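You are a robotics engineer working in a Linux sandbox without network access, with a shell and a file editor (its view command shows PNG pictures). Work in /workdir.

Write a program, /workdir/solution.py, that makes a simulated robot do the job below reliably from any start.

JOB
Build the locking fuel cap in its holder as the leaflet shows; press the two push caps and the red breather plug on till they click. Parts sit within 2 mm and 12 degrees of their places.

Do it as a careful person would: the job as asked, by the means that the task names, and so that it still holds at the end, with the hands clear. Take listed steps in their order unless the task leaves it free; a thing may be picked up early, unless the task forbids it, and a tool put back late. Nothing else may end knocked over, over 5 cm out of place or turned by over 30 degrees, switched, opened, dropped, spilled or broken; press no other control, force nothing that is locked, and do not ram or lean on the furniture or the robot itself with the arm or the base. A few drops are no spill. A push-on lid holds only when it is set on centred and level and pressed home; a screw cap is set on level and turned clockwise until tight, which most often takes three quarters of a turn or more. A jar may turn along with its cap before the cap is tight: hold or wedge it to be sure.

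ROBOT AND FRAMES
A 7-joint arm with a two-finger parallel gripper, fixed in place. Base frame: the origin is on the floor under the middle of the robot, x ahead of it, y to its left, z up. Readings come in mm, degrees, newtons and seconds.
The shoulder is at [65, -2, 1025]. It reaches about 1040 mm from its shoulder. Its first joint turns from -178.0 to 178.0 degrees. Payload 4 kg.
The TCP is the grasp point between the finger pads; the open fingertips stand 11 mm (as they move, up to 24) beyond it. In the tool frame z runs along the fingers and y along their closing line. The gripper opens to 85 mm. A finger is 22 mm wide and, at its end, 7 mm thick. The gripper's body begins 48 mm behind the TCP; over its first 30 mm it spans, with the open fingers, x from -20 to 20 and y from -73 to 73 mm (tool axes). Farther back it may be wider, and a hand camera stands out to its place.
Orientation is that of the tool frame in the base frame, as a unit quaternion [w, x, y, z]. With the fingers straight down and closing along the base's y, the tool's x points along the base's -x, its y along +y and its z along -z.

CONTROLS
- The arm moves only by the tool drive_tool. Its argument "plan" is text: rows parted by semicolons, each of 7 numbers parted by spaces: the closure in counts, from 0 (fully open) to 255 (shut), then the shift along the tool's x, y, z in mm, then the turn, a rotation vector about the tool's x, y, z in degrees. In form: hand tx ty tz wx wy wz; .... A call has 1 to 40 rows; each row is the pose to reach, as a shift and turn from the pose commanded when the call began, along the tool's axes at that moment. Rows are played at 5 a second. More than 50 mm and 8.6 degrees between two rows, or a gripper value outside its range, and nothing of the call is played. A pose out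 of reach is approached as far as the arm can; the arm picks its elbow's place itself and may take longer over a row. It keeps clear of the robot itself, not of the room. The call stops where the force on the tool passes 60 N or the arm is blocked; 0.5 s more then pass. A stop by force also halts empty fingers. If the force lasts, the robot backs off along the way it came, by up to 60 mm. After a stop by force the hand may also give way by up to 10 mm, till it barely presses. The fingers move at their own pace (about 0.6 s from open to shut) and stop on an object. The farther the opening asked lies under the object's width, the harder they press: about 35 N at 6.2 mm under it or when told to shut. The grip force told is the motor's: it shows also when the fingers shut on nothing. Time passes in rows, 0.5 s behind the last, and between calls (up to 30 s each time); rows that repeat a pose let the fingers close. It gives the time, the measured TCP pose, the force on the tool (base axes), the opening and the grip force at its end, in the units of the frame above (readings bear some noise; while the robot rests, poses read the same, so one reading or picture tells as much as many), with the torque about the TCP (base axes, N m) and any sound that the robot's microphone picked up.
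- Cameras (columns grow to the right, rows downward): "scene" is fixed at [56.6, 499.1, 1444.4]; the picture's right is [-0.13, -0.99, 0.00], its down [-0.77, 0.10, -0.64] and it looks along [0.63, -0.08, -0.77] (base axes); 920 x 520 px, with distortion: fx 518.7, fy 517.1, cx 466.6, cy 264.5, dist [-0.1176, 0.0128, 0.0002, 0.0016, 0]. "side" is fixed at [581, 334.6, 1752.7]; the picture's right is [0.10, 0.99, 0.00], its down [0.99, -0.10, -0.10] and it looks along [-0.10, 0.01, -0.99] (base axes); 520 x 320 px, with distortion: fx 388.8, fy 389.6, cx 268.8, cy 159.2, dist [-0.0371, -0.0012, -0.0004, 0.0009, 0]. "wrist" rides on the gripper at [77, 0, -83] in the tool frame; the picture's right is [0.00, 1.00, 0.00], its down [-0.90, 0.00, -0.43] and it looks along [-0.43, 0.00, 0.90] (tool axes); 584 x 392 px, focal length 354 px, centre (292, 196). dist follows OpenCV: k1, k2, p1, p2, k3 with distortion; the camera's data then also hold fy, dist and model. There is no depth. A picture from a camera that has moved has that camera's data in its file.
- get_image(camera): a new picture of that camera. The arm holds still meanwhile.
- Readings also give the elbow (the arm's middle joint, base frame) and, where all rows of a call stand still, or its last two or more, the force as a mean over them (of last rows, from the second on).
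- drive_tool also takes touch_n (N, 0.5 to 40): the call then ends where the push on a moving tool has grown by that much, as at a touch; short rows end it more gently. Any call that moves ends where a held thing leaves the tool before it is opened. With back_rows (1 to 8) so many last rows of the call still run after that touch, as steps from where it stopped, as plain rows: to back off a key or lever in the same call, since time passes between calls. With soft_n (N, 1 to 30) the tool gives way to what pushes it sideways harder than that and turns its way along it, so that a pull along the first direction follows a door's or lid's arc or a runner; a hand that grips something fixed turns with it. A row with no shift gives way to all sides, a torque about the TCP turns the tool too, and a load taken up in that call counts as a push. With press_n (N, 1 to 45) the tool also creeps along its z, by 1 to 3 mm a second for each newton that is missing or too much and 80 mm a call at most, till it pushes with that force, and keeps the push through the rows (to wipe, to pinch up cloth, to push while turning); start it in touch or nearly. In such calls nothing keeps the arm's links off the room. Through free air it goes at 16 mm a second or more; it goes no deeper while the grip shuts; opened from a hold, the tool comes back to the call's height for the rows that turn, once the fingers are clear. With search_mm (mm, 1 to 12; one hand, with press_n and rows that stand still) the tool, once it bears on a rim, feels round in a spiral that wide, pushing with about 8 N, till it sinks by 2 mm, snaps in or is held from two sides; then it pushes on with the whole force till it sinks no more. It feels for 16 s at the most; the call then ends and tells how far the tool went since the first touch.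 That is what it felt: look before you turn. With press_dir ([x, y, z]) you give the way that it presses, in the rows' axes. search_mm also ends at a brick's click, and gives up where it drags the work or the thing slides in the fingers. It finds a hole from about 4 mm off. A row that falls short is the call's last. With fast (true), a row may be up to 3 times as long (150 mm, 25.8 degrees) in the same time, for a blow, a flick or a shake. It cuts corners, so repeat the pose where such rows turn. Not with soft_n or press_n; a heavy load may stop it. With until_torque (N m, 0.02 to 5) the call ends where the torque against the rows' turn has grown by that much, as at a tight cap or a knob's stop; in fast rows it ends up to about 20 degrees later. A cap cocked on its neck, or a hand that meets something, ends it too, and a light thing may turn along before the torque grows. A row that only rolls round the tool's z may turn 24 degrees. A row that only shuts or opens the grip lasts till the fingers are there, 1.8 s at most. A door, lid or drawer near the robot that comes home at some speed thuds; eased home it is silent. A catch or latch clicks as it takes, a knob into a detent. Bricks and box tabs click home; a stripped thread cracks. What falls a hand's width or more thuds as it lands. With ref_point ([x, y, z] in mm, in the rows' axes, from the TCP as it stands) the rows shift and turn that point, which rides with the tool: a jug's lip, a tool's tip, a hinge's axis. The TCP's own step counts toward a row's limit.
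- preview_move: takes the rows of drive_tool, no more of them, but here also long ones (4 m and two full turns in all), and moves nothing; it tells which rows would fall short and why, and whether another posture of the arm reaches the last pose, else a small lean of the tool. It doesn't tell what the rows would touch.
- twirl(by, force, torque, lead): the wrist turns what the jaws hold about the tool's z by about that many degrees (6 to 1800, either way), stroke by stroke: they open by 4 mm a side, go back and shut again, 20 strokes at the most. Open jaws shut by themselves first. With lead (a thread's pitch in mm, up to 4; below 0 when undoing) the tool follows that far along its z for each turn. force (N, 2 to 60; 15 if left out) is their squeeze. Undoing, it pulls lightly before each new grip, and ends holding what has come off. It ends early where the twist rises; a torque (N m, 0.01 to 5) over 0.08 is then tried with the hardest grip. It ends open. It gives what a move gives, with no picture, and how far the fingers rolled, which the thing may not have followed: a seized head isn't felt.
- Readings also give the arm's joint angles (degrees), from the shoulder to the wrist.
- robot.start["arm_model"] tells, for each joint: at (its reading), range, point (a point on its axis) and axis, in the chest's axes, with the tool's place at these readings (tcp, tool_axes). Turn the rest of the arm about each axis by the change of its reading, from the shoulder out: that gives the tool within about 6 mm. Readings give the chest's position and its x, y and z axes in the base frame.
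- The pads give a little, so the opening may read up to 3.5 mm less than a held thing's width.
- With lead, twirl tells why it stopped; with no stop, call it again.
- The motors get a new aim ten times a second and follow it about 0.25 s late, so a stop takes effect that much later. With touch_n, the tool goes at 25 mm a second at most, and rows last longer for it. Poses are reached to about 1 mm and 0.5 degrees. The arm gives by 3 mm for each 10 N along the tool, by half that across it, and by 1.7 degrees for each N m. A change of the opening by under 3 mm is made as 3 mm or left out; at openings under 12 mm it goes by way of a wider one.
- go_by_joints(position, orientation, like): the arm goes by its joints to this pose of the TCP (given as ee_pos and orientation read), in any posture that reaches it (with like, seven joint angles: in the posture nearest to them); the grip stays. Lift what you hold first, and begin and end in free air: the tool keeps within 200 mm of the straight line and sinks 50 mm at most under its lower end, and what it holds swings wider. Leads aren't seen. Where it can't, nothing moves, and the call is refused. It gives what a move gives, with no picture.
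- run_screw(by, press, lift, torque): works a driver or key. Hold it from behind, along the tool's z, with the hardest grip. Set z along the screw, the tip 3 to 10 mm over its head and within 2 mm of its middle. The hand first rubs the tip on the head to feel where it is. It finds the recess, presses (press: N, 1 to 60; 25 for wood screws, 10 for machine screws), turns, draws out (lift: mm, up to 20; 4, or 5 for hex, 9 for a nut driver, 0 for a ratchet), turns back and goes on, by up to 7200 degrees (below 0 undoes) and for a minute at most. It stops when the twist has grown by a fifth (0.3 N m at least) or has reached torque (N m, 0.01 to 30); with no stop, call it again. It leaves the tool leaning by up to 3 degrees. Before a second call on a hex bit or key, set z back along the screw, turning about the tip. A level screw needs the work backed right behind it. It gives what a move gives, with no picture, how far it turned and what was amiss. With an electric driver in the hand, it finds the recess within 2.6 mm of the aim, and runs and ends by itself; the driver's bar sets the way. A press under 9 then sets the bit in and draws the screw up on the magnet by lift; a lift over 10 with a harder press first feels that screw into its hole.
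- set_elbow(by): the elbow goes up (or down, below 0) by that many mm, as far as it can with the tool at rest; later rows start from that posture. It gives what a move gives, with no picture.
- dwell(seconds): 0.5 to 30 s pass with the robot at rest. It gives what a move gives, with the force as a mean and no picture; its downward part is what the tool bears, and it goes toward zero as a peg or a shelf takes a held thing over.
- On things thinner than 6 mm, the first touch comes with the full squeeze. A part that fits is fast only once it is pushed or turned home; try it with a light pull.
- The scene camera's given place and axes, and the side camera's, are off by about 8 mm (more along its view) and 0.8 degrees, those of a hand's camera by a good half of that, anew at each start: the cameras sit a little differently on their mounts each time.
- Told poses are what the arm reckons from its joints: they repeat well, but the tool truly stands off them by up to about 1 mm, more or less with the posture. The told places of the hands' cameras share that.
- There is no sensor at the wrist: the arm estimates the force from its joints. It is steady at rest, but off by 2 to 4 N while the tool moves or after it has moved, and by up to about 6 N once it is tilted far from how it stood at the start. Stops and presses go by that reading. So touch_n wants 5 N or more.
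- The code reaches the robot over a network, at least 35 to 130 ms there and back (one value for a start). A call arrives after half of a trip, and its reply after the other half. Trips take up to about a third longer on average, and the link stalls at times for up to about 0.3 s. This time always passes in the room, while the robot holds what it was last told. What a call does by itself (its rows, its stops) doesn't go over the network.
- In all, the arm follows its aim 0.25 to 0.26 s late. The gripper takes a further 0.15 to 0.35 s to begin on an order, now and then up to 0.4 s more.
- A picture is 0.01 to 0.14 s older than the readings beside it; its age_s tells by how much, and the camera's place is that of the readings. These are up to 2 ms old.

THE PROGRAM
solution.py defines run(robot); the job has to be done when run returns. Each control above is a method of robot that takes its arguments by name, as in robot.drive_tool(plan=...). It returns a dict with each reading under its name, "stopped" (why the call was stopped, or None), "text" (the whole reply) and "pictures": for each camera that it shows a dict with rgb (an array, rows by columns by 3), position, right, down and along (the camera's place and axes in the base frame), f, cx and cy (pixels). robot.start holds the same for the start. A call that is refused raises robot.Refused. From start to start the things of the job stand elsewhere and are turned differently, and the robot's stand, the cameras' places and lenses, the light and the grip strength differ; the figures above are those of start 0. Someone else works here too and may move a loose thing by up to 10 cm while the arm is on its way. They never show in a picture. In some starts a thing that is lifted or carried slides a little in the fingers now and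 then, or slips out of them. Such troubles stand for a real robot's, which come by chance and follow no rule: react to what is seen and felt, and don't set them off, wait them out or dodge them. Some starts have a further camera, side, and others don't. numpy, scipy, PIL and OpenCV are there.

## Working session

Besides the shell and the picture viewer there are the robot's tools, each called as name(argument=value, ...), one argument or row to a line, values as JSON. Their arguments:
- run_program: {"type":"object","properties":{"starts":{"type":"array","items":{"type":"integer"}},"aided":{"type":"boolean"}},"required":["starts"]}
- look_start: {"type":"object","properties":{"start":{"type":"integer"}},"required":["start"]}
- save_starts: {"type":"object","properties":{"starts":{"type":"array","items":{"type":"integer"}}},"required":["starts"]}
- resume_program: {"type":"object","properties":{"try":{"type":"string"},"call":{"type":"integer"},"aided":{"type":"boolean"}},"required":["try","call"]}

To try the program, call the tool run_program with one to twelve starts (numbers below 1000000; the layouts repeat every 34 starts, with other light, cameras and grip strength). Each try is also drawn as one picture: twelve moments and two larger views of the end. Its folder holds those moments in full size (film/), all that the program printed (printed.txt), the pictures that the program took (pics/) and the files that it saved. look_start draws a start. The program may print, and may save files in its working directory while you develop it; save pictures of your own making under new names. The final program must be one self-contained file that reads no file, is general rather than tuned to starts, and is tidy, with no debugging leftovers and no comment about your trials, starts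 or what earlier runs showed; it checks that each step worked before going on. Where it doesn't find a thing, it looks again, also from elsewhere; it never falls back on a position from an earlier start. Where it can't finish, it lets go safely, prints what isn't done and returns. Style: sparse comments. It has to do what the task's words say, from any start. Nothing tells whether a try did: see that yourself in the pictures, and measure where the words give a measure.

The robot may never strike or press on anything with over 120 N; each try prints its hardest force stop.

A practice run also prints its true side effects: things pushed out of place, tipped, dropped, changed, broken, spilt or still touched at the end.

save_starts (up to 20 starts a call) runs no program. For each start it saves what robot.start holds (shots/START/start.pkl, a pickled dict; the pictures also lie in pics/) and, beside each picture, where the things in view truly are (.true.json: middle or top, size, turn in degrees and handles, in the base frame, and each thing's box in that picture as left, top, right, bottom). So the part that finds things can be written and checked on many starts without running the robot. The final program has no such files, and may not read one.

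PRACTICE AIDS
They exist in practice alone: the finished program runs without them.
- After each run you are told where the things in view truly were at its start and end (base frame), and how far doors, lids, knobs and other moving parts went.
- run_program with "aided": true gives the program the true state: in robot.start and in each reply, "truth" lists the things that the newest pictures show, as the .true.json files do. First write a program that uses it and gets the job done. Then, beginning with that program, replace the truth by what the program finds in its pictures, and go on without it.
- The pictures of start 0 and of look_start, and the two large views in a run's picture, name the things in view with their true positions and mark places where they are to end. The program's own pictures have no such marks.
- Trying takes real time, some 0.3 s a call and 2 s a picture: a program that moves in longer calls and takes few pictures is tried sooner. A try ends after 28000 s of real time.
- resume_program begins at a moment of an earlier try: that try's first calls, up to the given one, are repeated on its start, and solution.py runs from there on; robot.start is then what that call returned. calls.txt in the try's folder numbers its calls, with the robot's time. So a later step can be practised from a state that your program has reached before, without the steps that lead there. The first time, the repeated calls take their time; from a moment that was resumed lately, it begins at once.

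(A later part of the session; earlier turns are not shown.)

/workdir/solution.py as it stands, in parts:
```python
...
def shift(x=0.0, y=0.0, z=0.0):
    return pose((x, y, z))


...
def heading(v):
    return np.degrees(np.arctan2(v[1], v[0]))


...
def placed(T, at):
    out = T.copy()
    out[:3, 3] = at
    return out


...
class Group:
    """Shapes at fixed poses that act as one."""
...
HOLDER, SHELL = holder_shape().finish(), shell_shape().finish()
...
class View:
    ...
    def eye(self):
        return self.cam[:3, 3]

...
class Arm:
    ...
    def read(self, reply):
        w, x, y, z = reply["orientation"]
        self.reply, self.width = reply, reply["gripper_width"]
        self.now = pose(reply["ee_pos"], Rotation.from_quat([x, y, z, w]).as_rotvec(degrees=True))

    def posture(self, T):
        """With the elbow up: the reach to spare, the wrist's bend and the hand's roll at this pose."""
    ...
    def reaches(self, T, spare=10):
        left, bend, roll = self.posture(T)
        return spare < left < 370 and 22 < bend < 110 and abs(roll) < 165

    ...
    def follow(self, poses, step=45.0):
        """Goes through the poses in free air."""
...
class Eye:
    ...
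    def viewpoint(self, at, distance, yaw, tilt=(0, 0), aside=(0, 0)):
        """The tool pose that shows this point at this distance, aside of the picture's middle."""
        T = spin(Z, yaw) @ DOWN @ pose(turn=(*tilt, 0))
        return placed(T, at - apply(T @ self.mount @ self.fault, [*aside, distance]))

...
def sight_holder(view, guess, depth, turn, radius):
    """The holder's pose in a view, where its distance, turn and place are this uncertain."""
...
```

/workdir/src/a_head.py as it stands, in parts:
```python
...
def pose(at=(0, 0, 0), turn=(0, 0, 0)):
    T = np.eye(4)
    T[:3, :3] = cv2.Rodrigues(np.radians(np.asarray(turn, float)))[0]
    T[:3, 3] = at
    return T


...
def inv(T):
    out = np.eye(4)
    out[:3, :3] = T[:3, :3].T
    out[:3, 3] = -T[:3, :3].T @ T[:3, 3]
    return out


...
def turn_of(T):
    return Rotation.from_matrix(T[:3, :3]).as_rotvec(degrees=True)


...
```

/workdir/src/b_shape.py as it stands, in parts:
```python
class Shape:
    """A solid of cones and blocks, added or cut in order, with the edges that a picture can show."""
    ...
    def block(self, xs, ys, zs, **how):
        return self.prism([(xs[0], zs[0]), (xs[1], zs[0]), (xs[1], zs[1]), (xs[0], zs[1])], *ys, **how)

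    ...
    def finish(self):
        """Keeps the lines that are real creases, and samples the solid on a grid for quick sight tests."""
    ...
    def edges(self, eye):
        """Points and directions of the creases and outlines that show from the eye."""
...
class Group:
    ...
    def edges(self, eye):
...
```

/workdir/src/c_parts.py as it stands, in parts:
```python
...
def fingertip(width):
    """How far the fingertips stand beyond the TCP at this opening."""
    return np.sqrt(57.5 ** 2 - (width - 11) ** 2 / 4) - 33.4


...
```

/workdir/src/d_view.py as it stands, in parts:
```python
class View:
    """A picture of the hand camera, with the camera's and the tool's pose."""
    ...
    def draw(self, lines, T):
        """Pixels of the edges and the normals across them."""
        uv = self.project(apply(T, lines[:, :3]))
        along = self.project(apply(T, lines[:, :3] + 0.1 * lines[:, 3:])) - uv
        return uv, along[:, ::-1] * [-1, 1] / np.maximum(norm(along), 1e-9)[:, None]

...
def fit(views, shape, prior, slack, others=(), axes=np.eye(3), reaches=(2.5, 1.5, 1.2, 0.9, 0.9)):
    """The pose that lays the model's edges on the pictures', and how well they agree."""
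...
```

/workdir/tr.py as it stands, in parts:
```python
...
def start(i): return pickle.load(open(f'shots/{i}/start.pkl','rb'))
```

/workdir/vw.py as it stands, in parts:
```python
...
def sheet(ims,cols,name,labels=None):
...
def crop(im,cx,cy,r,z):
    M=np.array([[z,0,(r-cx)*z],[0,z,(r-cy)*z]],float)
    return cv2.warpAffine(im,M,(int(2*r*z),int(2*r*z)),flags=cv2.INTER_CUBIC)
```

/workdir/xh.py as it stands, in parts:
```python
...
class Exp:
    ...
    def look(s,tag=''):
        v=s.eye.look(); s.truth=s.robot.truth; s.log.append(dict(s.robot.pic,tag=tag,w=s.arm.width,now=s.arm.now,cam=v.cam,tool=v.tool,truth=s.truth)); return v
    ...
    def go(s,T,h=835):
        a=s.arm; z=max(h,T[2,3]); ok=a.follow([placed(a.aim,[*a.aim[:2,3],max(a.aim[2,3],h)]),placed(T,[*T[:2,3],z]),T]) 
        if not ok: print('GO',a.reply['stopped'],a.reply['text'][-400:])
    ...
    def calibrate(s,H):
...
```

```bash
cd /workdir && cat xh.py x4.py lib.py vw.py sh.py tr.py; cat x2.py
```

```text
import pickle,os
FROM=None
class Spy:
    def __init__(s,r): s.r=r; s.n=0; s.start=r.start; s.Refused=r.Refused; s.log=[]; s.truth=r.start.get('truth')
    def __getattr__(s,k):
        def f(**a):
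            s.n+=1; out=getattr(s.r,k)(**a)
            if k=='get_image': s.truth=out.get('truth'); s.pic=out['pictures'][a['camera']]
            return out
        return f
ALL=dict(SHAPES,holder=HOLDER,shell=SHELL)
class Exp:
    def __init__(s,robot):
        s.log=[]; s.robot=Spy(robot)
        if FROM:
            st=pickle.load(open(FROM,'rb')); s.robot.start=dict(st['start'],**robot.start); s.robot.n=st['n']
        s.arm=Arm(s.robot); s.eye=Eye(s.arm); s.k=0
        if FROM:
            s.eye.fault=st['D']; s.eye.mounts=st['mounts']; s.H=st['H']; s.bench=s.H[2,3]; s.built=[(ALL[n],T) for n,T in st['built']]; s.k=st['k']; s.arm.closure=st['closure']; s.arm.aim=st['aim']
    def save(s,k):
        nm={id(v):n for n,v in ALL.items()}; print('SAVE',k,'call',s.robot.n)
        pickle.dump(dict(start={q:v for q,v in s.robot.start.items() if q!='pictures'},n=s.robot.n,D=s.eye.fault,mounts=s.eye.mounts,H=s.H,built=[(nm[id(a)],T) for a,T in s.built],k=k,closure=s.arm.closure,aim=s.arm.aim),open('st%d.pkl'%k,'wb'))
    def look(s,tag=''):
        v=s.eye.look(); s.truth=s.robot.truth; s.log.append(dict(s.robot.pic,tag=tag,w=s.arm.width,now=s.arm.now,cam=v.cam,tool=v.tool,truth=s.truth)); return v
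    def vp(s,at,d,yaw,tilt=0): return s.eye.viewpoint(np.array(at),d,yaw,(0,tilt))
    def go(s,T,h=835):
        a=s.arm; z=max(h,T[2,3]); ok=a.follow([placed(a.aim,[*a.aim[:2,3],max(a.aim[2,3],h)]),placed(T,[*T[:2,3],z]),T]) 
        if not ok: print('GO',a.reply['stopped'],a.reply['text'][-400:])
    def say(s,tag):
        r=s.arm.reply; extra=[l[:90] for l in r['text'].split('\n') if l.split(':')[0] not in('time_s','ee_pos','orientation','force','ft_torque','gripper_width','finger_force','joint angles','elbow','chest position','chest axes',"joints allow a turn about the tool's z of",'mean force','stops so far')]
        print('  ',tag,'err',s.arm.now[:3,3]-s.arm.aim[:3,3],'z',r['ee_pos'][2],'F',r['force'],'w',r['gripper_width'],r['finger_force'],extra)
    def calibrate(s,H):
        G=Group([(HOLDER,np.eye(4)),(SHELL,shift(z=8))]); S=[]
        for k,(d,yaw,tilt,aside) in enumerate([(380,-40,(0,15),(0,0)),(230,-20,(-22,0),(70,0)),(150,-30,(0,0),(0,-10)),(230,-80,(0,30),(-70,0)),(170,-130,(22,0),(0,0)),(180,-170,(0,0),(0,0))]):
            T=s.eye.viewpoint(H[:3,3]+Z*20,d,yaw,tilt,aside); print(s.arm.posture(T),T[:3,3])
            s.go(T); v=s.look('cal'); T,q=sight_holder(v,H,*((30,4,25) if k<2 else (8,0,8))); S.append((v,inv(v.cam)@T)); H,sc=s.eye.calibrate(S,H)
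            print('cal',q,s.eye.fault[:3,3],turn_of(s.eye.fault),H[:3,3],yaw_of(H),sc)
        for r in range(2):
            S=[(v,inv(v.cam)@fit([v],G,H,[1,1,1,.1,.1,.3])[0]) for v,_ in S]; H,sc=s.eye.calibrate(S,H); print('cal',s.eye.fault[:3,3],turn_of(s.eye.fault),H[:3,3],yaw_of(H),sc)
        s.H=H; s.bench=H[2,3]; s.built=[(HOLDER,H),(SHELL,H@shift(z=8))]
    def register(s,v,others=()):
        G=Group([(sh,inv(s.H)@T) for sh,T in s.built]); T,q=fit([v],G,s.H,[.7,.7,.2,.05,.05,.2],others); C=s.H@inv(T); v.cam=C@v.cam; v.tool=C@v.tool; return C,q
def run(robot):
    np.set_printoptions(suppress=True,precision=2,linewidth=200)
    e=Exp(robot); a=e.arm; eye=e.eye; out={}
    try:
        sc=robot.start['pictures']['scene']; p=np.array(sc['position']); d=np.array(sc['along']); hint=heading(p+d*(740-p[2])/d[2]-a.base)
        a.follow([placed(a.aim,[*a.aim[:2,3],max(a.aim[2,3],1040)])])
        views={}; H=None
        def over(k):
            az=hint+17*k; at=a.base+570*np.array([np.cos(np.radians(az)),np.sin(np.radians(az)),0]); at[2]=740
            T=eye.viewpoint(at,390,az-90,(0,25.5))
            if not a.follow([T]): print('FAIL',a.reply['text'][-300:])
            views[k]=e.look('survey')
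        for k in (0,2,-2):
            over(k); t=[t for t in e.truth if t['name']=='fuel cap shell']
            if t: H=pose((*t[0]['centre'][:2],740),Z*t[0]['yaw']); break
        az=heading(H[:3,3]-a.base); k0=round((az-hint)/17); print('hint',hint,'az',az)
        for k in range(k0-2,k0+3):
            if k not in views: over(k)
        S=[]; G=Group([(HOLDER,np.eye(4)),(SHELL,shift(z=8))])
        for k in (k0,):
            v=views[k]; T,q=sight_holder(v,H,20,4,20); S.append((v,inv(v.cam)@T)); print(q)
        H,sc=eye.calibrate(S,H)
        for k,(d,yaw,tilt,aside) in enumerate([(230,-56,(-22,0),(70,0)),(150,-66,(0,0),(0,-10)),(230,-116,(0,30),(-70,0)),(170,-166,(22,0),(0,0)),(180,-206,(0,0),(0,0))]):
            T=eye.viewpoint(H[:3,3]+Z*20,d,az+yaw,tilt,aside)
            if not a.reaches(T): print('skip',k,a.posture(T)); continue
            e.go(T); v=e.look('cal'); T,q=sight_holder(v,H,*((20,4,20) if k<1 else (8,0,8))); S.append((v,inv(v.cam)@T)); H,sc=eye.calibrate(S,H); print(round(q,2),end=' ')
        for r in range(2):
            S=[(v,inv(v.cam)@fit([v],G,H,[1,1,1,.1,.1,.3])[0]) for v,_ in S]; H,sc=eye.calibrate(S,H)
        print('cal',eye.fault[:3,3],turn_of(eye.fault),H[:3,3],yaw_of(H),sc)
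        out=dict(H=H,D=eye.fault,base=a.base)
    finally:
        pickle.dump(e.log,open('shots.pkl','wb')); pickle.dump(out,open('cal.pkl','wb'))
import glob,pickle,time
exec(''.join(open(f).read() for f in sorted(glob.glob('/workdir/src/*.py'))))
from vw import sheet,crop
np.set_printoptions(suppress=True,precision=2,linewidth=220)
def overlay(v,items,r=None,out=400,others=()):
    uv=[v.draw(v.edges(s,T,others),T)[0] for s,T in items]; al=np.vstack(uv)
    c=(al.min(0)+al.max(0))/2 if len(al) else v.project(items[0][1][:3,3]); r=r or max(np.ptp(al,axis=0).max()/2+10,24); z=out/2/r
    im=crop(np.uint8(np.clip(v.rgb*1.3,0,255)),*c,r,z).copy()
    for k,u in enumerate(uv):
        for p in (u-c+r)*z: cv2.circle(im,(int(p[0]*16),int(p[1]*16)),11,[(255,0,255),(0,255,0),(0,255,255),(255,128,0)][k%4],-1,cv2.LINE_AA,4)
    return im
import pickle,cv2,numpy as np
def sheet(ims,cols,name,labels=None):
    h=max(i.shape[0] for i in ims); w=max(i.shape[1] for i in ims)
    rows=(len(ims)+cols-1)//cols
    W=np.zeros((rows*h,cols*w,3),np.uint8)
    for k,i in enumerate(ims):
        i=np.ascontiguousarray(i)
        if i.ndim==2: i=np.dstack([i]*3)
        i=i.copy()
        if labels: cv2.putText(i,str(labels[k]),(3,14),cv2.FONT_HERSHEY_SIMPLEX,0.45,(255,255,0),1,cv2.LINE_AA)
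        W[k//cols*h:k//cols*h+i.shape[0],k%cols*w:k%cols*w+i.shape[1]]=i
    cv2.imwrite('pics/'+name+'.png',W[...,::-1])
def crop(im,cx,cy,r,z):
    M=np.array([[z,0,(r-cx)*z],[0,z,(r-cy)*z]],float)
    return cv2.warpAffine(im,M,(int(2*r*z),int(2*r*z)),flags=cv2.INTER_CUBIC)
from lib import *
import sys
L=pickle.load(open(glob.glob(f'runs/{sys.argv[1]}*/shots.pkl')[0],'rb'))
pats=sys.argv[2].split(',')
idx=[i for i,l in enumerate(L) if any(p in l['tag'] for p in pats)]
r=int(sys.argv[3]) if len(sys.argv)>3 else 130
sheet([crop(np.uint8(np.clip(L[i]['rgb']*1.25,0,255)),292,392-r if 'check' not in L[i]['tag'] and 'pre' not in L[i]['tag'] else 196,r,220/r) for i in idx],4,'sh',[f"{i} {L[i]['tag']}" for i in idx])
import pickle,json,glob,os
def truth(i):
    out={}
    for f in glob.glob(f'shots/{i}/pics/*.true.json'):
        for a in json.load(open(f))['things']:
            out[(a['name'],tuple(a['centre']))]=a
    return list(out.values())
def start(i): return pickle.load(open(f'shots/{i}/start.pkl','rb'))
import pickle,os
FROM='/workdir/runs/017_start0/st5.pkl'
class Spy:
    def __init__(s,r): s.r=r; s.n=0; s.start=r.start; s.Refused=r.Refused; s.log=[]; s.truth=r.start.get('truth')
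    def __getattr__(s,k):
        def f(**a):
            s.n+=1; out=getattr(s.r,k)(**a)
            if k=='get_image': s.truth=out.get('truth'); s.pic=out['pictures'][a['camera']]
            return out
        return f
ALL=dict(SHAPES,holder=HOLDER,shell=SHELL)
class Exp:
    def __init__(s,robot):
        s.log=[]; s.robot=Spy(robot)
        if FROM:
            st=pickle.load(open(FROM,'rb')); s.robot.start=dict(st['start'],**robot.start); s.robot.n=st['n']
        s.arm=Arm(s.robot); s.eye=Eye(s.arm); s.k=0
        if FROM:
            s.eye.fault=st['D']; s.eye.mounts=st['mounts']; s.H=st['H']; s.bench=s.H[2,3]; s.built=[(ALL[n],T) for n,T in st['built']]; s.k=st['k']; s.arm.closure=st['closure']; s.arm.aim=st['aim']
    def save(s,k):
        nm={id(v):n for n,v in ALL.items()}; print('SAVE',k,'call',s.robot.n)
        pickle.dump(dict(start={q:v for q,v in s.robot.start.items() if q!='pictures'},n=s.robot.n,D=s.eye.fault,mounts=s.eye.mounts,H=s.H,built=[(nm[id(a)],T) for a,T in s.built],k=k,closure=s.arm.closure,aim=s.arm.aim),open('st%d.pkl'%k,'wb'))
    def look(s,tag=''):
        v=s.eye.look(); s.truth=s.robot.truth; s.log.append(dict(s.robot.pic,tag=tag,w=s.arm.width,now=s.arm.now,cam=v.cam,tool=v.tool,truth=s.truth)); return v
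    def vp(s,at,d,yaw,tilt=0): return s.eye.viewpoint(np.array(at),d,yaw,(0,tilt))
    def go(s,T,h=835):
        a=s.arm; z=max(h,T[2,3]); ok=a.follow([placed(a.aim,[*a.aim[:2,3],max(a.aim[2,3],h)]),placed(T,[*T[:2,3],z]),T]) 
        if not ok: print('GO',a.reply['stopped'],a.reply['text'][-400:])
    def say(s,tag):
        r=s.arm.reply; extra=[l[:90] for l in r['text'].split('\n') if l.split(':')[0] not in('time_s','ee_pos','orientation','force','ft_torque','gripper_width','finger_force','joint angles','elbow','chest position','chest axes',"joints allow a turn about the tool's z of",'mean force','stops so far')]
        print('  ',tag,'err',s.arm.now[:3,3]-s.arm.aim[:3,3],'z',r['ee_pos'][2],'F',r['force'],'w',r['gripper_width'],r['finger_force'],extra)
    def calibrate(s,H):
        G=Group([(HOLDER,np.eye(4)),(SHELL,shift(z=8))]); S=[]
        for k,(d,yaw,tilt,aside) in enumerate([(380,-40,(0,15),(0,0)),(230,-20,(-22,0),(70,0)),(150,-30,(0,0),(0,-10)),(230,-80,(0,30),(-70,0)),(170,-130,(22,0),(0,0)),(180,-170,(0,0),(0,0))]):
            T=s.eye.viewpoint(H[:3,3]+Z*20,d,yaw,tilt,aside); print(s.arm.posture(T),T[:3,3])
            s.go(T); v=s.look('cal'); T,q=sight_holder(v,H,*((30,4,25) if k<2 else (8,0,8))); S.append((v,inv(v.cam)@T)); H,sc=s.eye.calibrate(S,H)
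            print('cal',q,s.eye.fault[:3,3],turn_of(s.eye.fault),H[:3,3],yaw_of(H),sc)
        for r in range(2):
            S=[(v,inv(v.cam)@fit([v],G,H,[1,1,1,.1,.1,.3])[0]) for v,_ in S]; H,sc=s.eye.calibrate(S,H); print('cal',s.eye.fault[:3,3],turn_of(s.eye.fault),H[:3,3],yaw_of(H),sc)
        s.H=H; s.bench=H[2,3]; s.built=[(HOLDER,H),(SHELL,H@shift(z=8))]
    def register(s,v,others=()):
        G=Group([(sh,inv(s.H)@T) for sh,T in s.built]); T,q=fit([v],G,s.H,[.7,.7,.2,.05,.05,.2],others); C=s.H@inv(T); v.cam=C@v.cam; v.tool=C@v.tool; return C,q
def run(robot):
    np.set_printoptions(suppress=True,precision=2,linewidth=200)
    e=Exp(robot); a=e.arm; TR={}
    for t in (pickle.load(open(FROM,'rb'))['start'] if FROM else robot.start)['truth']: TR.setdefault(t['name'],[]).append(t)
    try:
        if not FROM: e.calibrate(pose((557,359,740),Z*-45))
        if e.k==5 and 'st5' in FROM and '017' in FROM:
            S=e.built[1][1]; a.grip(47); G=hand_pose(apply(S,[0,0,22+fingertip(47)]),yaw_of(S)); e.go(G)
            for f in (15,25,40):
                t0=a.reply['time_s']; a.play([a.aim]*8,press_n=f); a.aim=a.now; e.say('press %d %.1f tip %.1f'%(f,a.reply['time_s']-t0,a.now[2,3]-fingertip(a.width)-S[2,3])); print(a.now[:3,3]-G[:3,3],turn_of(inv(G)@a.now)); a.play([a.aim]); e.say('after')
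            a.slide(Z*40); a.grip(70); v=e.look('gasket check'); print([(t['centre'],t['foot_top_z'],t['tilt']) for t in e.truth if 'gasket' in t['name']])
        steps=[('barrel','fuel cap barrel',0,7,22.3,90,shift(z=5),21,0),('spring','seal spring',0,48.4,1.5,0,shift(z=5),14,1),('plate','seal plate',0,60,-1.5,0,shift(z=11),8,4),('gasket','rubber gasket',0,58,-2,0,shift(z=13.3),5.7,1.6),
         ('body','latch body',0,42,4,90,shift(z=19),27,0),('cam','drive cam',0,13.2,6,90,shift(z=25.8),9,3),('latch','brass latch',0,14,5,0,shift(15,0,26),8,0),('latch','brass latch',1,14,5,0,spin(Z,180)@shift(15,0,26),8,0),
         ('cover','latch cover',0,42,-2,0,shift(z=36.3),9.8,2),('cap','push cap',0,11.8,2,90,shift(0,POST,38.7),7.4,0),('cap','push cap',1,11.8,2,90,shift(0,-POST,38.7),7.4,0),('plug','breather plug',0,13.9,4.5,90,shift(z=36),2.8,0)]
        for n,(name,tn,k,w,tipz,gy,seat,depth,drop) in enumerate(steps):
            if n<e.k: continue
            e.save(n)
            for attempt in range(3):
                print('==',name); sh=SHAPES[name]; t=TR[tn][k]; P=pose((*t['centre'][:2],t['foot_top_z'][0]+e.bench-740),Z*t['yaw'])
                if name=='latch': P=P@shift(-2.25)
                def pickyaw(y,at,per):
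                    az=heading(at-a.base); c=[y+per*i for i in range(-4,5)]; return min(c,key=lambda y:abs(y-az+95))
                rnd=name in('spring','plate','gasket','cap','plug')
                yaw=-60 if rnd else pickyaw(yaw_of(P)+gy,P[:3,3],180)
                e.go(e.vp(P[:3,3]+Z*8,160,yaw)); v=e.look(name+' pre'); P,q=fit([v],sh,search(v,sh,[P],4)[0][1],[2,2,.01,.01,.01,.01 if rnd else 4]); print('  seen',P[:3,3],yaw_of(P),q)
                if not rnd: yaw=pickyaw(yaw_of(P)+gy,P[:3,3],180)
                op=min(w+(14 if w<30 else 10),85); a.grip(op)
                G=hand_pose(apply(P,[4 if name=='latch' else 0,0,tipz+fingertip(w)]),yaw); a.follow([moved(G,Z*25)]); a.slide(G[:3,3]-a.aim[:3,3],8); e.say('down')
                v=e.look(name+' at'); P2,q=fit([v],sh,P,[1,1,.01,.01,.01,.01 if rnd else 2]); print('  at',P2[:3,3]-P[:3,3],q)
                if q>.3: break
                a.slide(Z*150,40); e.look('again'); TR[tn][k]=min([x for x in e.truth if x['name']==tn and norm(np.array(x['centre'][:2])-e.H[:2,3])>40],key=lambda x:norm(np.array(x['centre'])-t['centre']))
            a.grip(57.67 if name=='gasket' else max(w-7,0)); e.say('grip'); held=inv(a.now)@P2; held[1,3]=0
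            a.slide(Z*30); v=e.look(name+' up'); T,q=fit([v],sh,v.tool@held,[1,1,.01,.05,.05,2]); print('  held',(inv(v.tool)@T)[:3,3]-held[:3,3],turn_of(inv(v.tool@held)@T),q,a.width); held=inv(v.tool)@T
            if q<.3: return
            S=e.built[1][1]@seat
            if rnd: y=pickyaw(yaw_of(e.built[1][1])+gy,S[:3,3],180); S=placed(spin(Z,y-yaw+yaw_of(P)),S[:3,3])
            elif name!='latch': S=min([S,S@spin(Z,180)],key=lambda S:abs(a.posture(S@inv(held))[2]-85))
            G=hand_pose((S@inv(held))[:3,3],yaw_and_lean(S@inv(held))[0])
            over=depth+(4 if name not in('spring','plate','gasket') else 3); e.go(moved(G,Z*max(over,50-seat[2,3])),h=835); a.follow([moved(G,Z*over)],10)
            v=e.look(name+' hover'); T,q=fit([v],sh,v.tool@held,[1,1,.01,.05,.05,2]); print('  held2',(inv(v.tool)@T)[:3,3]-held[:3,3],q); held=inv(v.tool)@T
            C,q=e.register(v,[(sh,T)]); T=v.tool@held; miss=S[:3,3]-T[:3,3]; print('  reg',apply(C,S[:3,3])-S[:3,3],q,'miss',miss,wrap(yaw_of(S)-yaw_of(T)))
            goal=a.now[:3,3]+miss; dy=0 if rnd else wrap(yaw_of(S)-yaw_of(T))
            a.play([placed(spin(Z,dy)@a.aim,[*goal[:2],a.aim[2,3]])])
            if name not in('cap','plug'):
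                a.slide(Z*(goal[2]+drop-a.aim[2,3]-(4 if drop==0 else 0)),2,touch_n=6); e.say('enter %.1f'%(a.now[2,3]-goal[2]))
                if a.now[2,3]-goal[2]-drop>2.2:
                    e.look(name+' stuck'); a.play([a.aim],press_n=10,search_mm=2); e.say('search %.1f'%(a.now[2,3]-goal[2])); a.aim=a.now
            if name in('cap','plug'):
                a.slide(Z*(goal[2]-a.aim[2,3]),1); e.say('seat %.1f'%(a.now[2,3]-goal[2]))
                for i in range(7):
                    a.slide(Z*-2.5,1); e.say('push %.1f'%(a.now[2,3]-goal[2]))
                    if 'click' in a.reply['text']: break
                a.slide(Z*(a.now[2,3]-a.aim[2,3]),3); e.say('ease %.1f'%(a.now[2,3]-goal[2]))
            e.look(name+' in'); a.grip(max(a.width,w,8.5)+4); e.say('open'); a.slide(Z*30,6); a.grip(70)
            V=[]
            for dy,tl in ((0,0),(-50,20)):
                y=yaw_of(e.H); e.go(e.vp(e.H[:3,3]+Z*35,160,y+dy,tl)); v=e.look(name+' check'); e.register(v,[(sh,S)]); V.append(v)
            Sh,q=fit(V,SHELL,e.built[1][1],[.5,.5,.05,.05,.05,2],[b for b in e.built if b[0] is not SHELL]+[(sh,S)]); print('  shell',(inv(e.H)@Sh)[:3,3],yaw_of(inv(e.H)@Sh),q); e.built[1]=(SHELL,Sh)
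            tr=[(t['centre'],t['foot_top_z'],t['tilt']) for t in e.truth if t['name']==tn]
            T,q=fit(V,sh,S,[1,1,2,1,1,.01 if rnd else 3],e.built); print('  seated',(inv(Sh)@T)[:3,3],turn_of(inv(S)@T),q,tr); e.built.append((sh,T if name not in('gasket',) else S))
            if not any(norm(np.array(c[:2])-S[:2,3])<4 and tl<5 and abs(f[0]-S[2,3])<4 for c,f,tl in tr) and name!='spring': e.save(n+1); return
    finally:
        pickle.dump(e.log,open('shots.pkl','wb'))
```

```bash
cd /workdir && cat > c1.py <<'E'
from lib import *
ims=[]
for r in ('019_start20','019_start9'):
    L=pickle.load(open(f'runs/{r}/shots.pkl','rb'))
    ims+=[L[0]['rgb'],L[-1]['rgb'],L[-3]['rgb']]
    print([(l['tag'],l['w']) for l in L], L[0]['f'])
sheet(ims,3,'a')
E
python c1.py; sed -n 1,40p runs/019_start9/printed.txt
```

```text
[('survey', 85.3), ('survey', 85.3), ('survey', 85.3), ('survey', 85.3), ('survey', 85.3), ('cal', 85.3), ('cal', 85.3), ('cal', 85.3), ('cal', 85.3)] 354.2
[('survey', 85.2), ('survey', 85.2), ('survey', 85.2), ('survey', 85.2), ('survey', 85.2), ('cal', 85.2), ('cal', 85.2), ('cal', 85.2), ('cal', 85.2), ('cal', 85.2)] 354.2
hint 40.92319922305097 az 45.179222541972116
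0.8984389822458526
0.87 0.86 0.88 0.82 0.88 cal [-1.15 -2.46  0.03] [ 0.34 -0.21 -0.11] [522.35 465.93 741.65] -44.820527357248906 0.49442013127338963
```

View /workdir/pics/a.png

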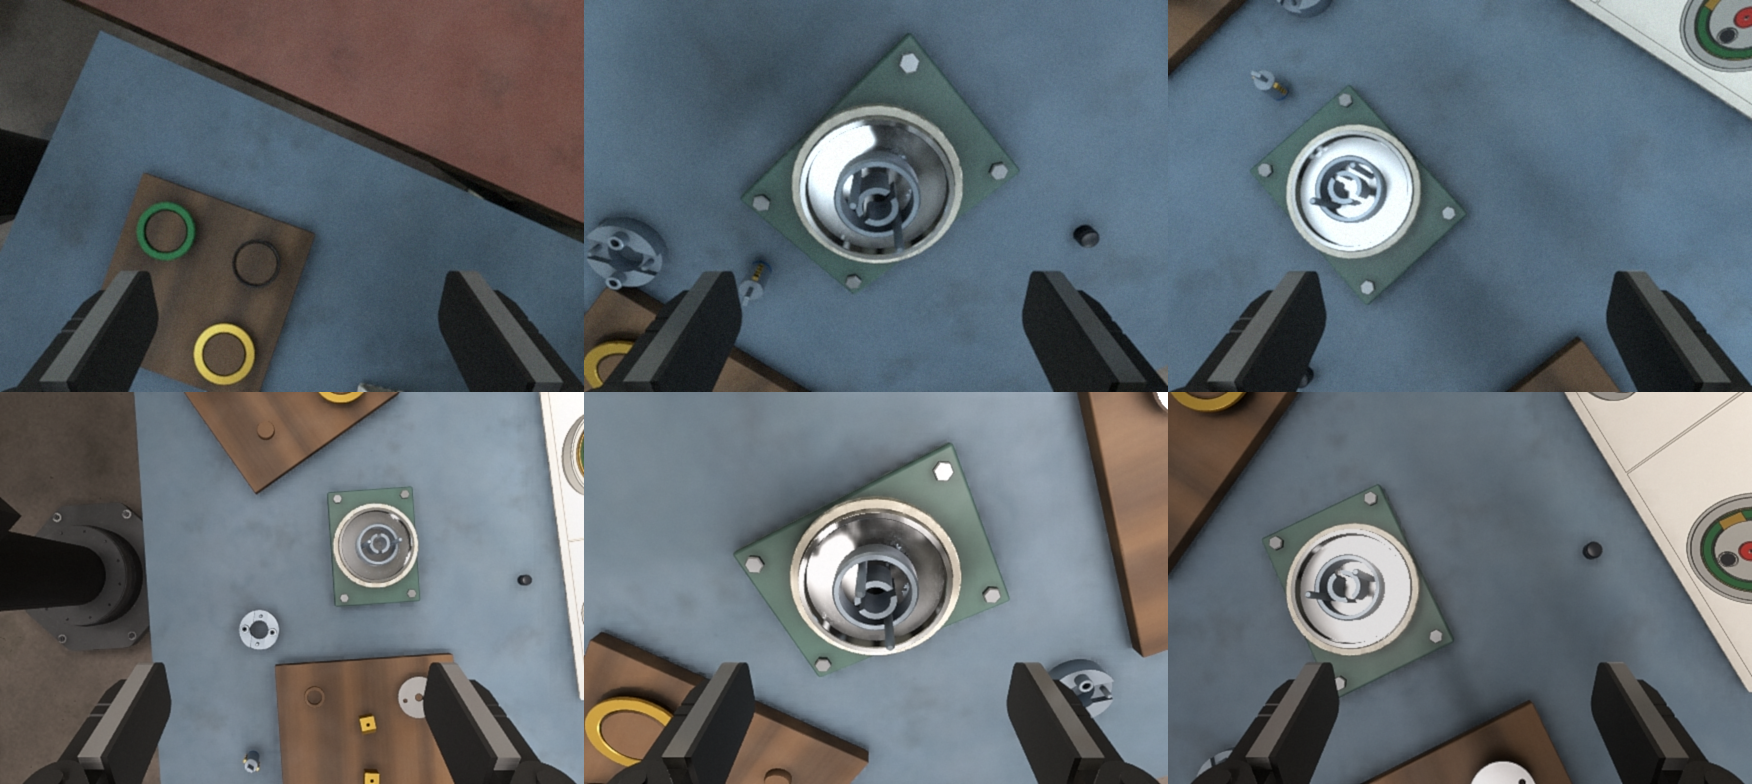

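```bash
cd /workdir && cat > c2.py <<'E'
from lib import *
from tr import *
for i in list(range(0,39)):
    try: s=start(i)
    except Exception as e: continue
    p=s['pictures']['wrist']; v=View(p,85); w,x,y,z=s['orientation']; now=pose(s['ee_pos'],Rotation.from_quat([x,y,z,w]).as_rotvec(degrees=True))
    M=inv(now)@v.told; print(i,p['f'],p['rgb'].shape,M[:3,3],M[:3,2],s['ee_pos'],np.round(s['joint angles']))
E
python c2.py
```

```text
0 354.2 (392, 584, 3) [ 76.   -0.1 -83.4] [-0.43 -0.    0.9 ] [167.3, 336.7, 1090.6] [ 71.   6.  -1.  92.   0.  82. 108.]
1 354.2 (392, 584, 3) [ 76.2   0.  -83.3] [-0.43  0.    0.9 ] [378.0, 261.6, 1072.3] [ 28.  15. -15.  85.   4.  81. 137.]
2 354.2 (392, 584, 3) [ 74.26  -0.15 -79.55] [-0.43 -0.    0.9 ] [452.9, -80.2, 1075.8] [   4.   12.   20.   87.   -4.   81. -164.]
3 354.2 (392, 584, 3) [ 76.    -0.05 -83.4 ] [-0.43  0.    0.9 ] [509.7, 72.1, 1048.2] [-28.  34. -65.  79.  30.  86. 144.]
4 354.2 (392, 584, 3) [ 76.1    0.17 -83.2 ] [-0.43 -0.    0.9 ] [233.5, 396.3, 1071.7] [ 65.  17.  -2.  82.   1.  82. 113.]
5 354.2 (392, 584, 3) [ 76.03  -0.25 -83.25] [-0.43  0.    0.9 ] [457.2, -55.0, 1073.5] [120. -44.  79.  89.  43.  98. 143.]
6 354.2 (392, 584, 3) [ 76.   -0.1 -83.4] [-0.43 -0.    0.9 ] [263.6, 376.8, 1088.7] [ 64.  16.   3.  80.  -1.  84. 119.]
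7 354.2 (392, 584, 3) [ 75.9  -0.2 -83.6] [-0.43 -0.    0.9 ] [526.0, 136.0, 1009.4] [-11.  33. -47.  79.  24.  78. 144.]
8 354.2 (392, 584, 3) [ 76.03  -0.25 -83.35] [-0.43 -0.    0.9 ] [369.6, 203.8, 1084.6] [ 11.  10. -27.  90.   4.  81. 142.]
9 354.2 (392, 584, 3) [ 76.1    0.07 -83.2 ] [-0.43  0.    0.9 ] [336.9, 312.8, 1060.6] [ 48.  15.  -1.  86.   0.  79. 132.]
10 354.2 (392, 584, 3) [ 76.    0.  -83.2] [-0.43 -0.    0.9 ] [466.2, 278.7, 1017.8] [ 24.  28. -16.  77.   8.  77. 140.]
11 354.2 (392, 584, 3) [ 76.   -0.2 -83. ] [-0.43 -0.    0.9 ] [319.8, 330.5, 1069.6] [ 50.  15.  -2.  84.   1.  80. 128.]
12 354.2 (392, 584, 3) [ 75.8  -0.5 -83.2] [-0.43  0.    0.9 ] [179.5, 330.6, 1092.6] [ 70.   5.  -0.  92.   0.  82. 110.]
13 354.2 (392, 584, 3) [ 76.4  -0.2 -83.4] [-0.43  0.    0.9 ] [306.8, 342.7, 1074.6] [ 53.  15.  -2.  83.   0.  82. 126.]
14 354.2 (392, 584, 3) [ 75.9  -0.2 -83.2] [-0.43  0.    0.9 ] [350.1, 239.6, 1015.0] [ 25.  12. -17.  99.   4.  69. 136.]
15 354.2 (392, 584, 3) [ 75.8  -0.2 -83.6] [-0.43 -0.    0.9 ] [485.2, 243.9, 989.3] [ 12.  30. -28.  81.  14.  73. 138.]
16 354.2 (392, 584, 3) [ 75.8  -0.1 -83.6] [-0.43  0.    0.9 ] [491.0, -133.9, 1036.2] [  14.   24.   48.   84.  -18.   79. -145.]
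17 354.2 (392, 584, 3) [ 75.63  -0.1  -83.45] [-0.43 -0.    0.9 ] [445.2, 111.4, 1005.4] [-21.  23. -52.  96.  19.  71. 145.]
18 354.2 (392, 584, 3) [ 76.   -0.2 -83.8] [-0.43 -0.    0.9 ] [216.2, 405.6, 1043.7] [ 69.  18.   0.  85.  -0.  77. 111.]
19 354.2 (392, 584, 3) [ 75.8  -0.2 -83.4] [-0.43  0.    0.9 ] [340.3, 309.0, 1055.3] [ 47.  15.  -1.  87.   0.  78. 132.]
20 354.2 (392, 584, 3) [ 75.73  -0.05 -83.75] [-0.43  0.    0.9 ] [509.8, -88.7, 1000.0] [  18.   26.   45.   88.  -19.   74. -151.]
21 354.2 (392, 584, 3) [ 76.    -0.35 -83.2 ] [-0.43  0.    0.9 ] [408.9, 248.0, 1095.0] [ 25.  16. -14.  78.   4.  85. 141.]
22 354.2 (392, 584, 3) [ 76.13   0.11 -83.45] [-0.43  0.    0.9 ] [466.1, 279.8, 992.5] [ 25.  28. -14.  80.   7.  72. 140.]
23 354.2 (392, 584, 3) [ 76.    -0.25 -83.4 ] [-0.43 -0.    0.9 ] [519.7, 159.2, 1003.3] [ -4.  31. -40.  80.  20.  76. 144.]
24 354.2 (392, 584, 3) [ 75.8   0.1 -83.2] [-0.43 -0.    0.9 ] [539.7, -63.2, 1002.5] [  17.   29.   39.   82.  -18.   76. -156.]
25 354.2 (392, 584, 3) [ 76.2   0.  -83.4] [-0.43  0.    0.9 ] [454.8, 69.3, 1025.9] [-34.  26. -64.  93.  24.  76. 146.]
26 354.2 (392, 584, 3) [ 75.9  -0.3 -83.5] [-0.43 -0.    0.9 ] [316.2, 319.2, 1062.9] [ 49.  14.  -3.  87.   1.  79. 128.]
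27 354.2 (392, 584, 3) [ 75.93  -0.1  -83.75] [-0.43 -0.    0.9 ] [487.6, -43.8, 1083.8] [  17.   17.   32.   81.   -9.   84. -165.]
28 354.2 (392, 584, 3) [ 75.87  -0.1  -83.05] [-0.43  0.    0.9 ] [206.8, 410.8, 1038.3] [ 70.  18.   0.  86.  -0.  76. 110.]
29 354.2 (392, 584, 3) [ 76.1   -0.42 -83.2 ] [-0.43 -0.    0.9 ] [482.7, 248.8, 998.2] [ 17.  29. -22.  80.  11.  74. 140.]
30 354.2 (392, 584, 3) [ 76.    -0.15 -83.3 ] [-0.43  0.    0.9 ] [464.4, 282.6, 1016.5] [ 26.  27. -14.  77.   6.  76. 140.]
31 354.2 (392, 584, 3) [ 76.3   -0.57 -83.3 ] [-0.43  0.    0.9 ] [446.7, 205.8, 1072.2] [  8.  20. -29.  80.  10.  83. 143.]
32 354.2 (392, 584, 3) [ 76.1  -0.2 -83.6] [-0.43 -0.    0.9 ] [432.2, 156.9, 1032.7] [ -5.  18. -37.  92.  11.  74. 146.]
33 354.2 (392, 584, 3) [ 76.07  -0.   -83.35] [-0.43  0.    0.9 ] [543.3, 16.8, 994.9] [-28.  36. -52.  81.  28.  78. 154.]
34 354.2 (392, 584, 3) [ 75.9   0.  -83.1] [-0.43 -0.    0.9 ] [452.1, -84.5, 1041.3] [  14.   14.   34.   93.   -8.   75. -159.]
35 354.2 (392, 584, 3) [ 75.9  -0.3 -83.5] [-0.43  0.    0.9 ] [170.7, 426.8, 1053.4] [ 76.  18.   1.  83.  -0.  79. 105.]
36 354.2 (392, 584, 3) [ 76.    -0.15 -83.3 ] [-0.43  0.    0.9 ] [473.8, -21.2, 1039.8] [126. -47.  82.  91.  47.  95. 137.]
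37 354.2 (392, 584, 3) [ 75.63  -0.07 -83.85] [-0.43 -0.    0.9 ] [430.1, -162.6, 1071.0] [  -2.   13.   28.   88.   -6.   80. -149.]
38 354.2 (392, 584, 3) [ 75.93   0.03 -83.65] [-0.43 -0.    0.9 ] [359.5, 287.5, 996.2] [ 40.  17.  -5.  95.   2.  67. 135.]
```

```bash
cd /workdir && cat runs/019_start20/printed.txt | head; cat > c3.py <<'E'
from lib import *
def pads(w):
    s=Shape(1.0); tip=fingertip(w)
    for side in(-1,1):
        ys=sorted((side*w/2,side*(w/2+7)))
        s.block((-11,11),ys,(tip-30,tip))
    s.finish(); s.lines=s.lines[s.lines[:,2]>tip-25]
    return s
class Nothing:
    def hides(s,p,e): return np.zeros(len(p),bool)
ims=[]
for r in ('019_start20','019_start9'):
    L=pickle.load(open(f'runs/{r}/shots.pkl','rb')); C=pickle.load(open(f'runs/{r}/cal.pkl','rb'))
    print(C['D'][:3,3],turn_of(C['D']),C['H'][:3,3])
    for l in L[-2:]:
        v=View(l,85); v.cam=v.told@C['D']; v.tool=l['tool']; v.fingers=Nothing(); P=pads(85)
        T,q=fit([v],P,v.tool,[3,3,3,.01,.01,.01],reaches=(4,2.5,1.5,1.2,.9,.9))
        print((inv(v.tool)@T)[:3,3],q)
        for c in (160,430):
            uv=v.draw(v.edges(P,T),T)[0]; z=5; r_=50
            im=crop(np.uint8(np.clip(v.rgb*1.5,0,255)),c,305,r_,z).copy()
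            for p in (uv-[c,305]+r_)*z: cv2.circle(im,(int(p[0]*16),int(p[1]*16)),16,(255,0,255),-1,cv2.LINE_AA,4)
            if l is L[-1]: ims.append(im)
sheet(ims,4,'a')
E
python c3.py
```

```text
hint 68.9519136791973 az 28.69731613084652
0.8229805318249249
skip 0 (np.float64(367.14071741503454), np.float64(25.9912503722953), np.float64(-179.7658160433337))
0.76 0.79 0.73 0.8 cal [-0.83 -0.85 12.73] [ 0.36 -0.4   0.24] [521.66 254.15 739.35] -45.15500307878046 0.40026480807789205
[-0.83 -0.85 12.73] [ 0.36 -0.4   0.24] [521.66 254.15 739.35]
[ 0.34 -0.15 -0.03] 0.6267082736902939
[ 0.4  -0.1   0.08] 0.5730095703193839
[-1.15 -2.46  0.03] [ 0.34 -0.21 -0.11] [522.35 465.93 741.65]
[-0.45  0.12 -0.8 ] 0.6481451892128435
[-0.26  0.1  -0.78] 0.6622411734459749
```

View /workdir/pics/a.png

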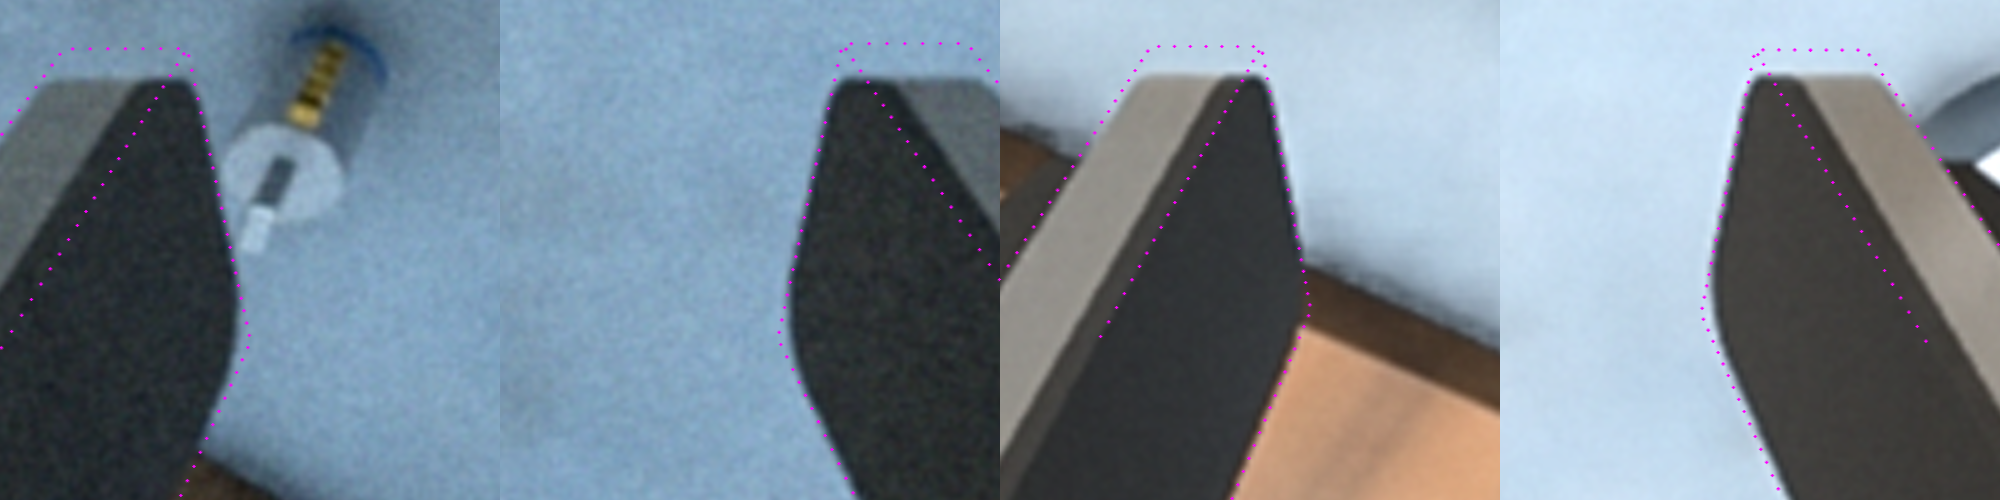

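```bash
cd /workdir && cat > x5.py <<'E'
def run(robot):
    np.set_printoptions(suppress=True,precision=2,linewidth=200)
    e=Exp(robot); a=e.arm; eye=e.eye; out={}
    try:
        sc=robot.start['pictures']['scene']; p=np.array(sc['position']); d=np.array(sc['along']); hint=heading(p+d*(740-p[2])/d[2]-a.base)
        a.follow([placed(a.aim,[*a.aim[:2,3],max(a.aim[2,3],1060)])])
        views={}; H=None
        def spot(az):
            at=a.base+570*np.array([np.cos(np.radians(az)),np.sin(np.radians(az)),0]); at[2]=740
            return eye.viewpoint(at,390,az-90,(0,25.5))
        def over(az):
            if not a.follow([spot(az)]): print('FAIL',a.reply['text'][-300:])
            return e.look('survey')
        T=spot(hint); x,y,z,w=Rotation.from_matrix(T[:3,:3]).as_quat()
        try:
            a.read(e.robot.go_by_joints(position=T[:3,3].tolist(),orientation=[w,x,y,z],like=[hint,20,0,85,0,80,90])); a.aim=a.now
            print('joints',a.reply['time_s'],a.reply['joint angles'],a.now[:3,3]-T[:3,3],a.reply['stopped'])
        except robot.Refused as r: print('REFUSED',r)
        for k in (0,2,-2):
            over(hint+17*k); e.log[-1]['tag']='find'; t=[t for t in e.truth if t['name']=='fuel cap shell']
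            if t: H=pose((*t[0]['centre'][:2],740),Z*t[0]['yaw']); break
        az=heading(H[:3,3]-a.base); side=1 if hint+17*k<az else -1
        for k in range(-2,3): views[k]=over(az+17*k*side)
        S=[]; G=Group([(HOLDER,np.eye(4)),(SHELL,shift(z=8))])
        v=views[0]; T,q=sight_holder(v,H,20,4,20); S.append((v,inv(v.cam)@T))
        H,sc=eye.calibrate(S,H)
        for k,(d,yaw,tilt,aside) in enumerate([(230,-66,(0,25),(0,0)),(150,-46,(0,0),(0,-10)),(170,-126,(0,0),(0,0)),(160,-206,(0,0),(0,0)),(300,-226,(0,10),(0,0))]):
            T=eye.viewpoint(H[:3,3]+Z*20,d,az+yaw,tilt,aside)
            if not a.reaches(T): print('skip',k,a.posture(T)); continue
            e.go(T); v=e.look('cal'); T,q=sight_holder(v,H,*((20,4,20) if k<2 else (8,0,8))); S.append((v,inv(v.cam)@T)); H,sc=eye.calibrate(S,H)
        print('cal',H[:3,3],sc,a.reply['joint angles'],a.posture(a.now)[2])
        out=dict(H=H,D=eye.fault,base=a.base)
    finally:
        pickle.dump(e.log,open('shots.pkl','wb')); pickle.dump(out,open('cal.pkl','wb'))
E
cat src/*.py xh.py x5.py > solution.py
```

```text
(no output)
```

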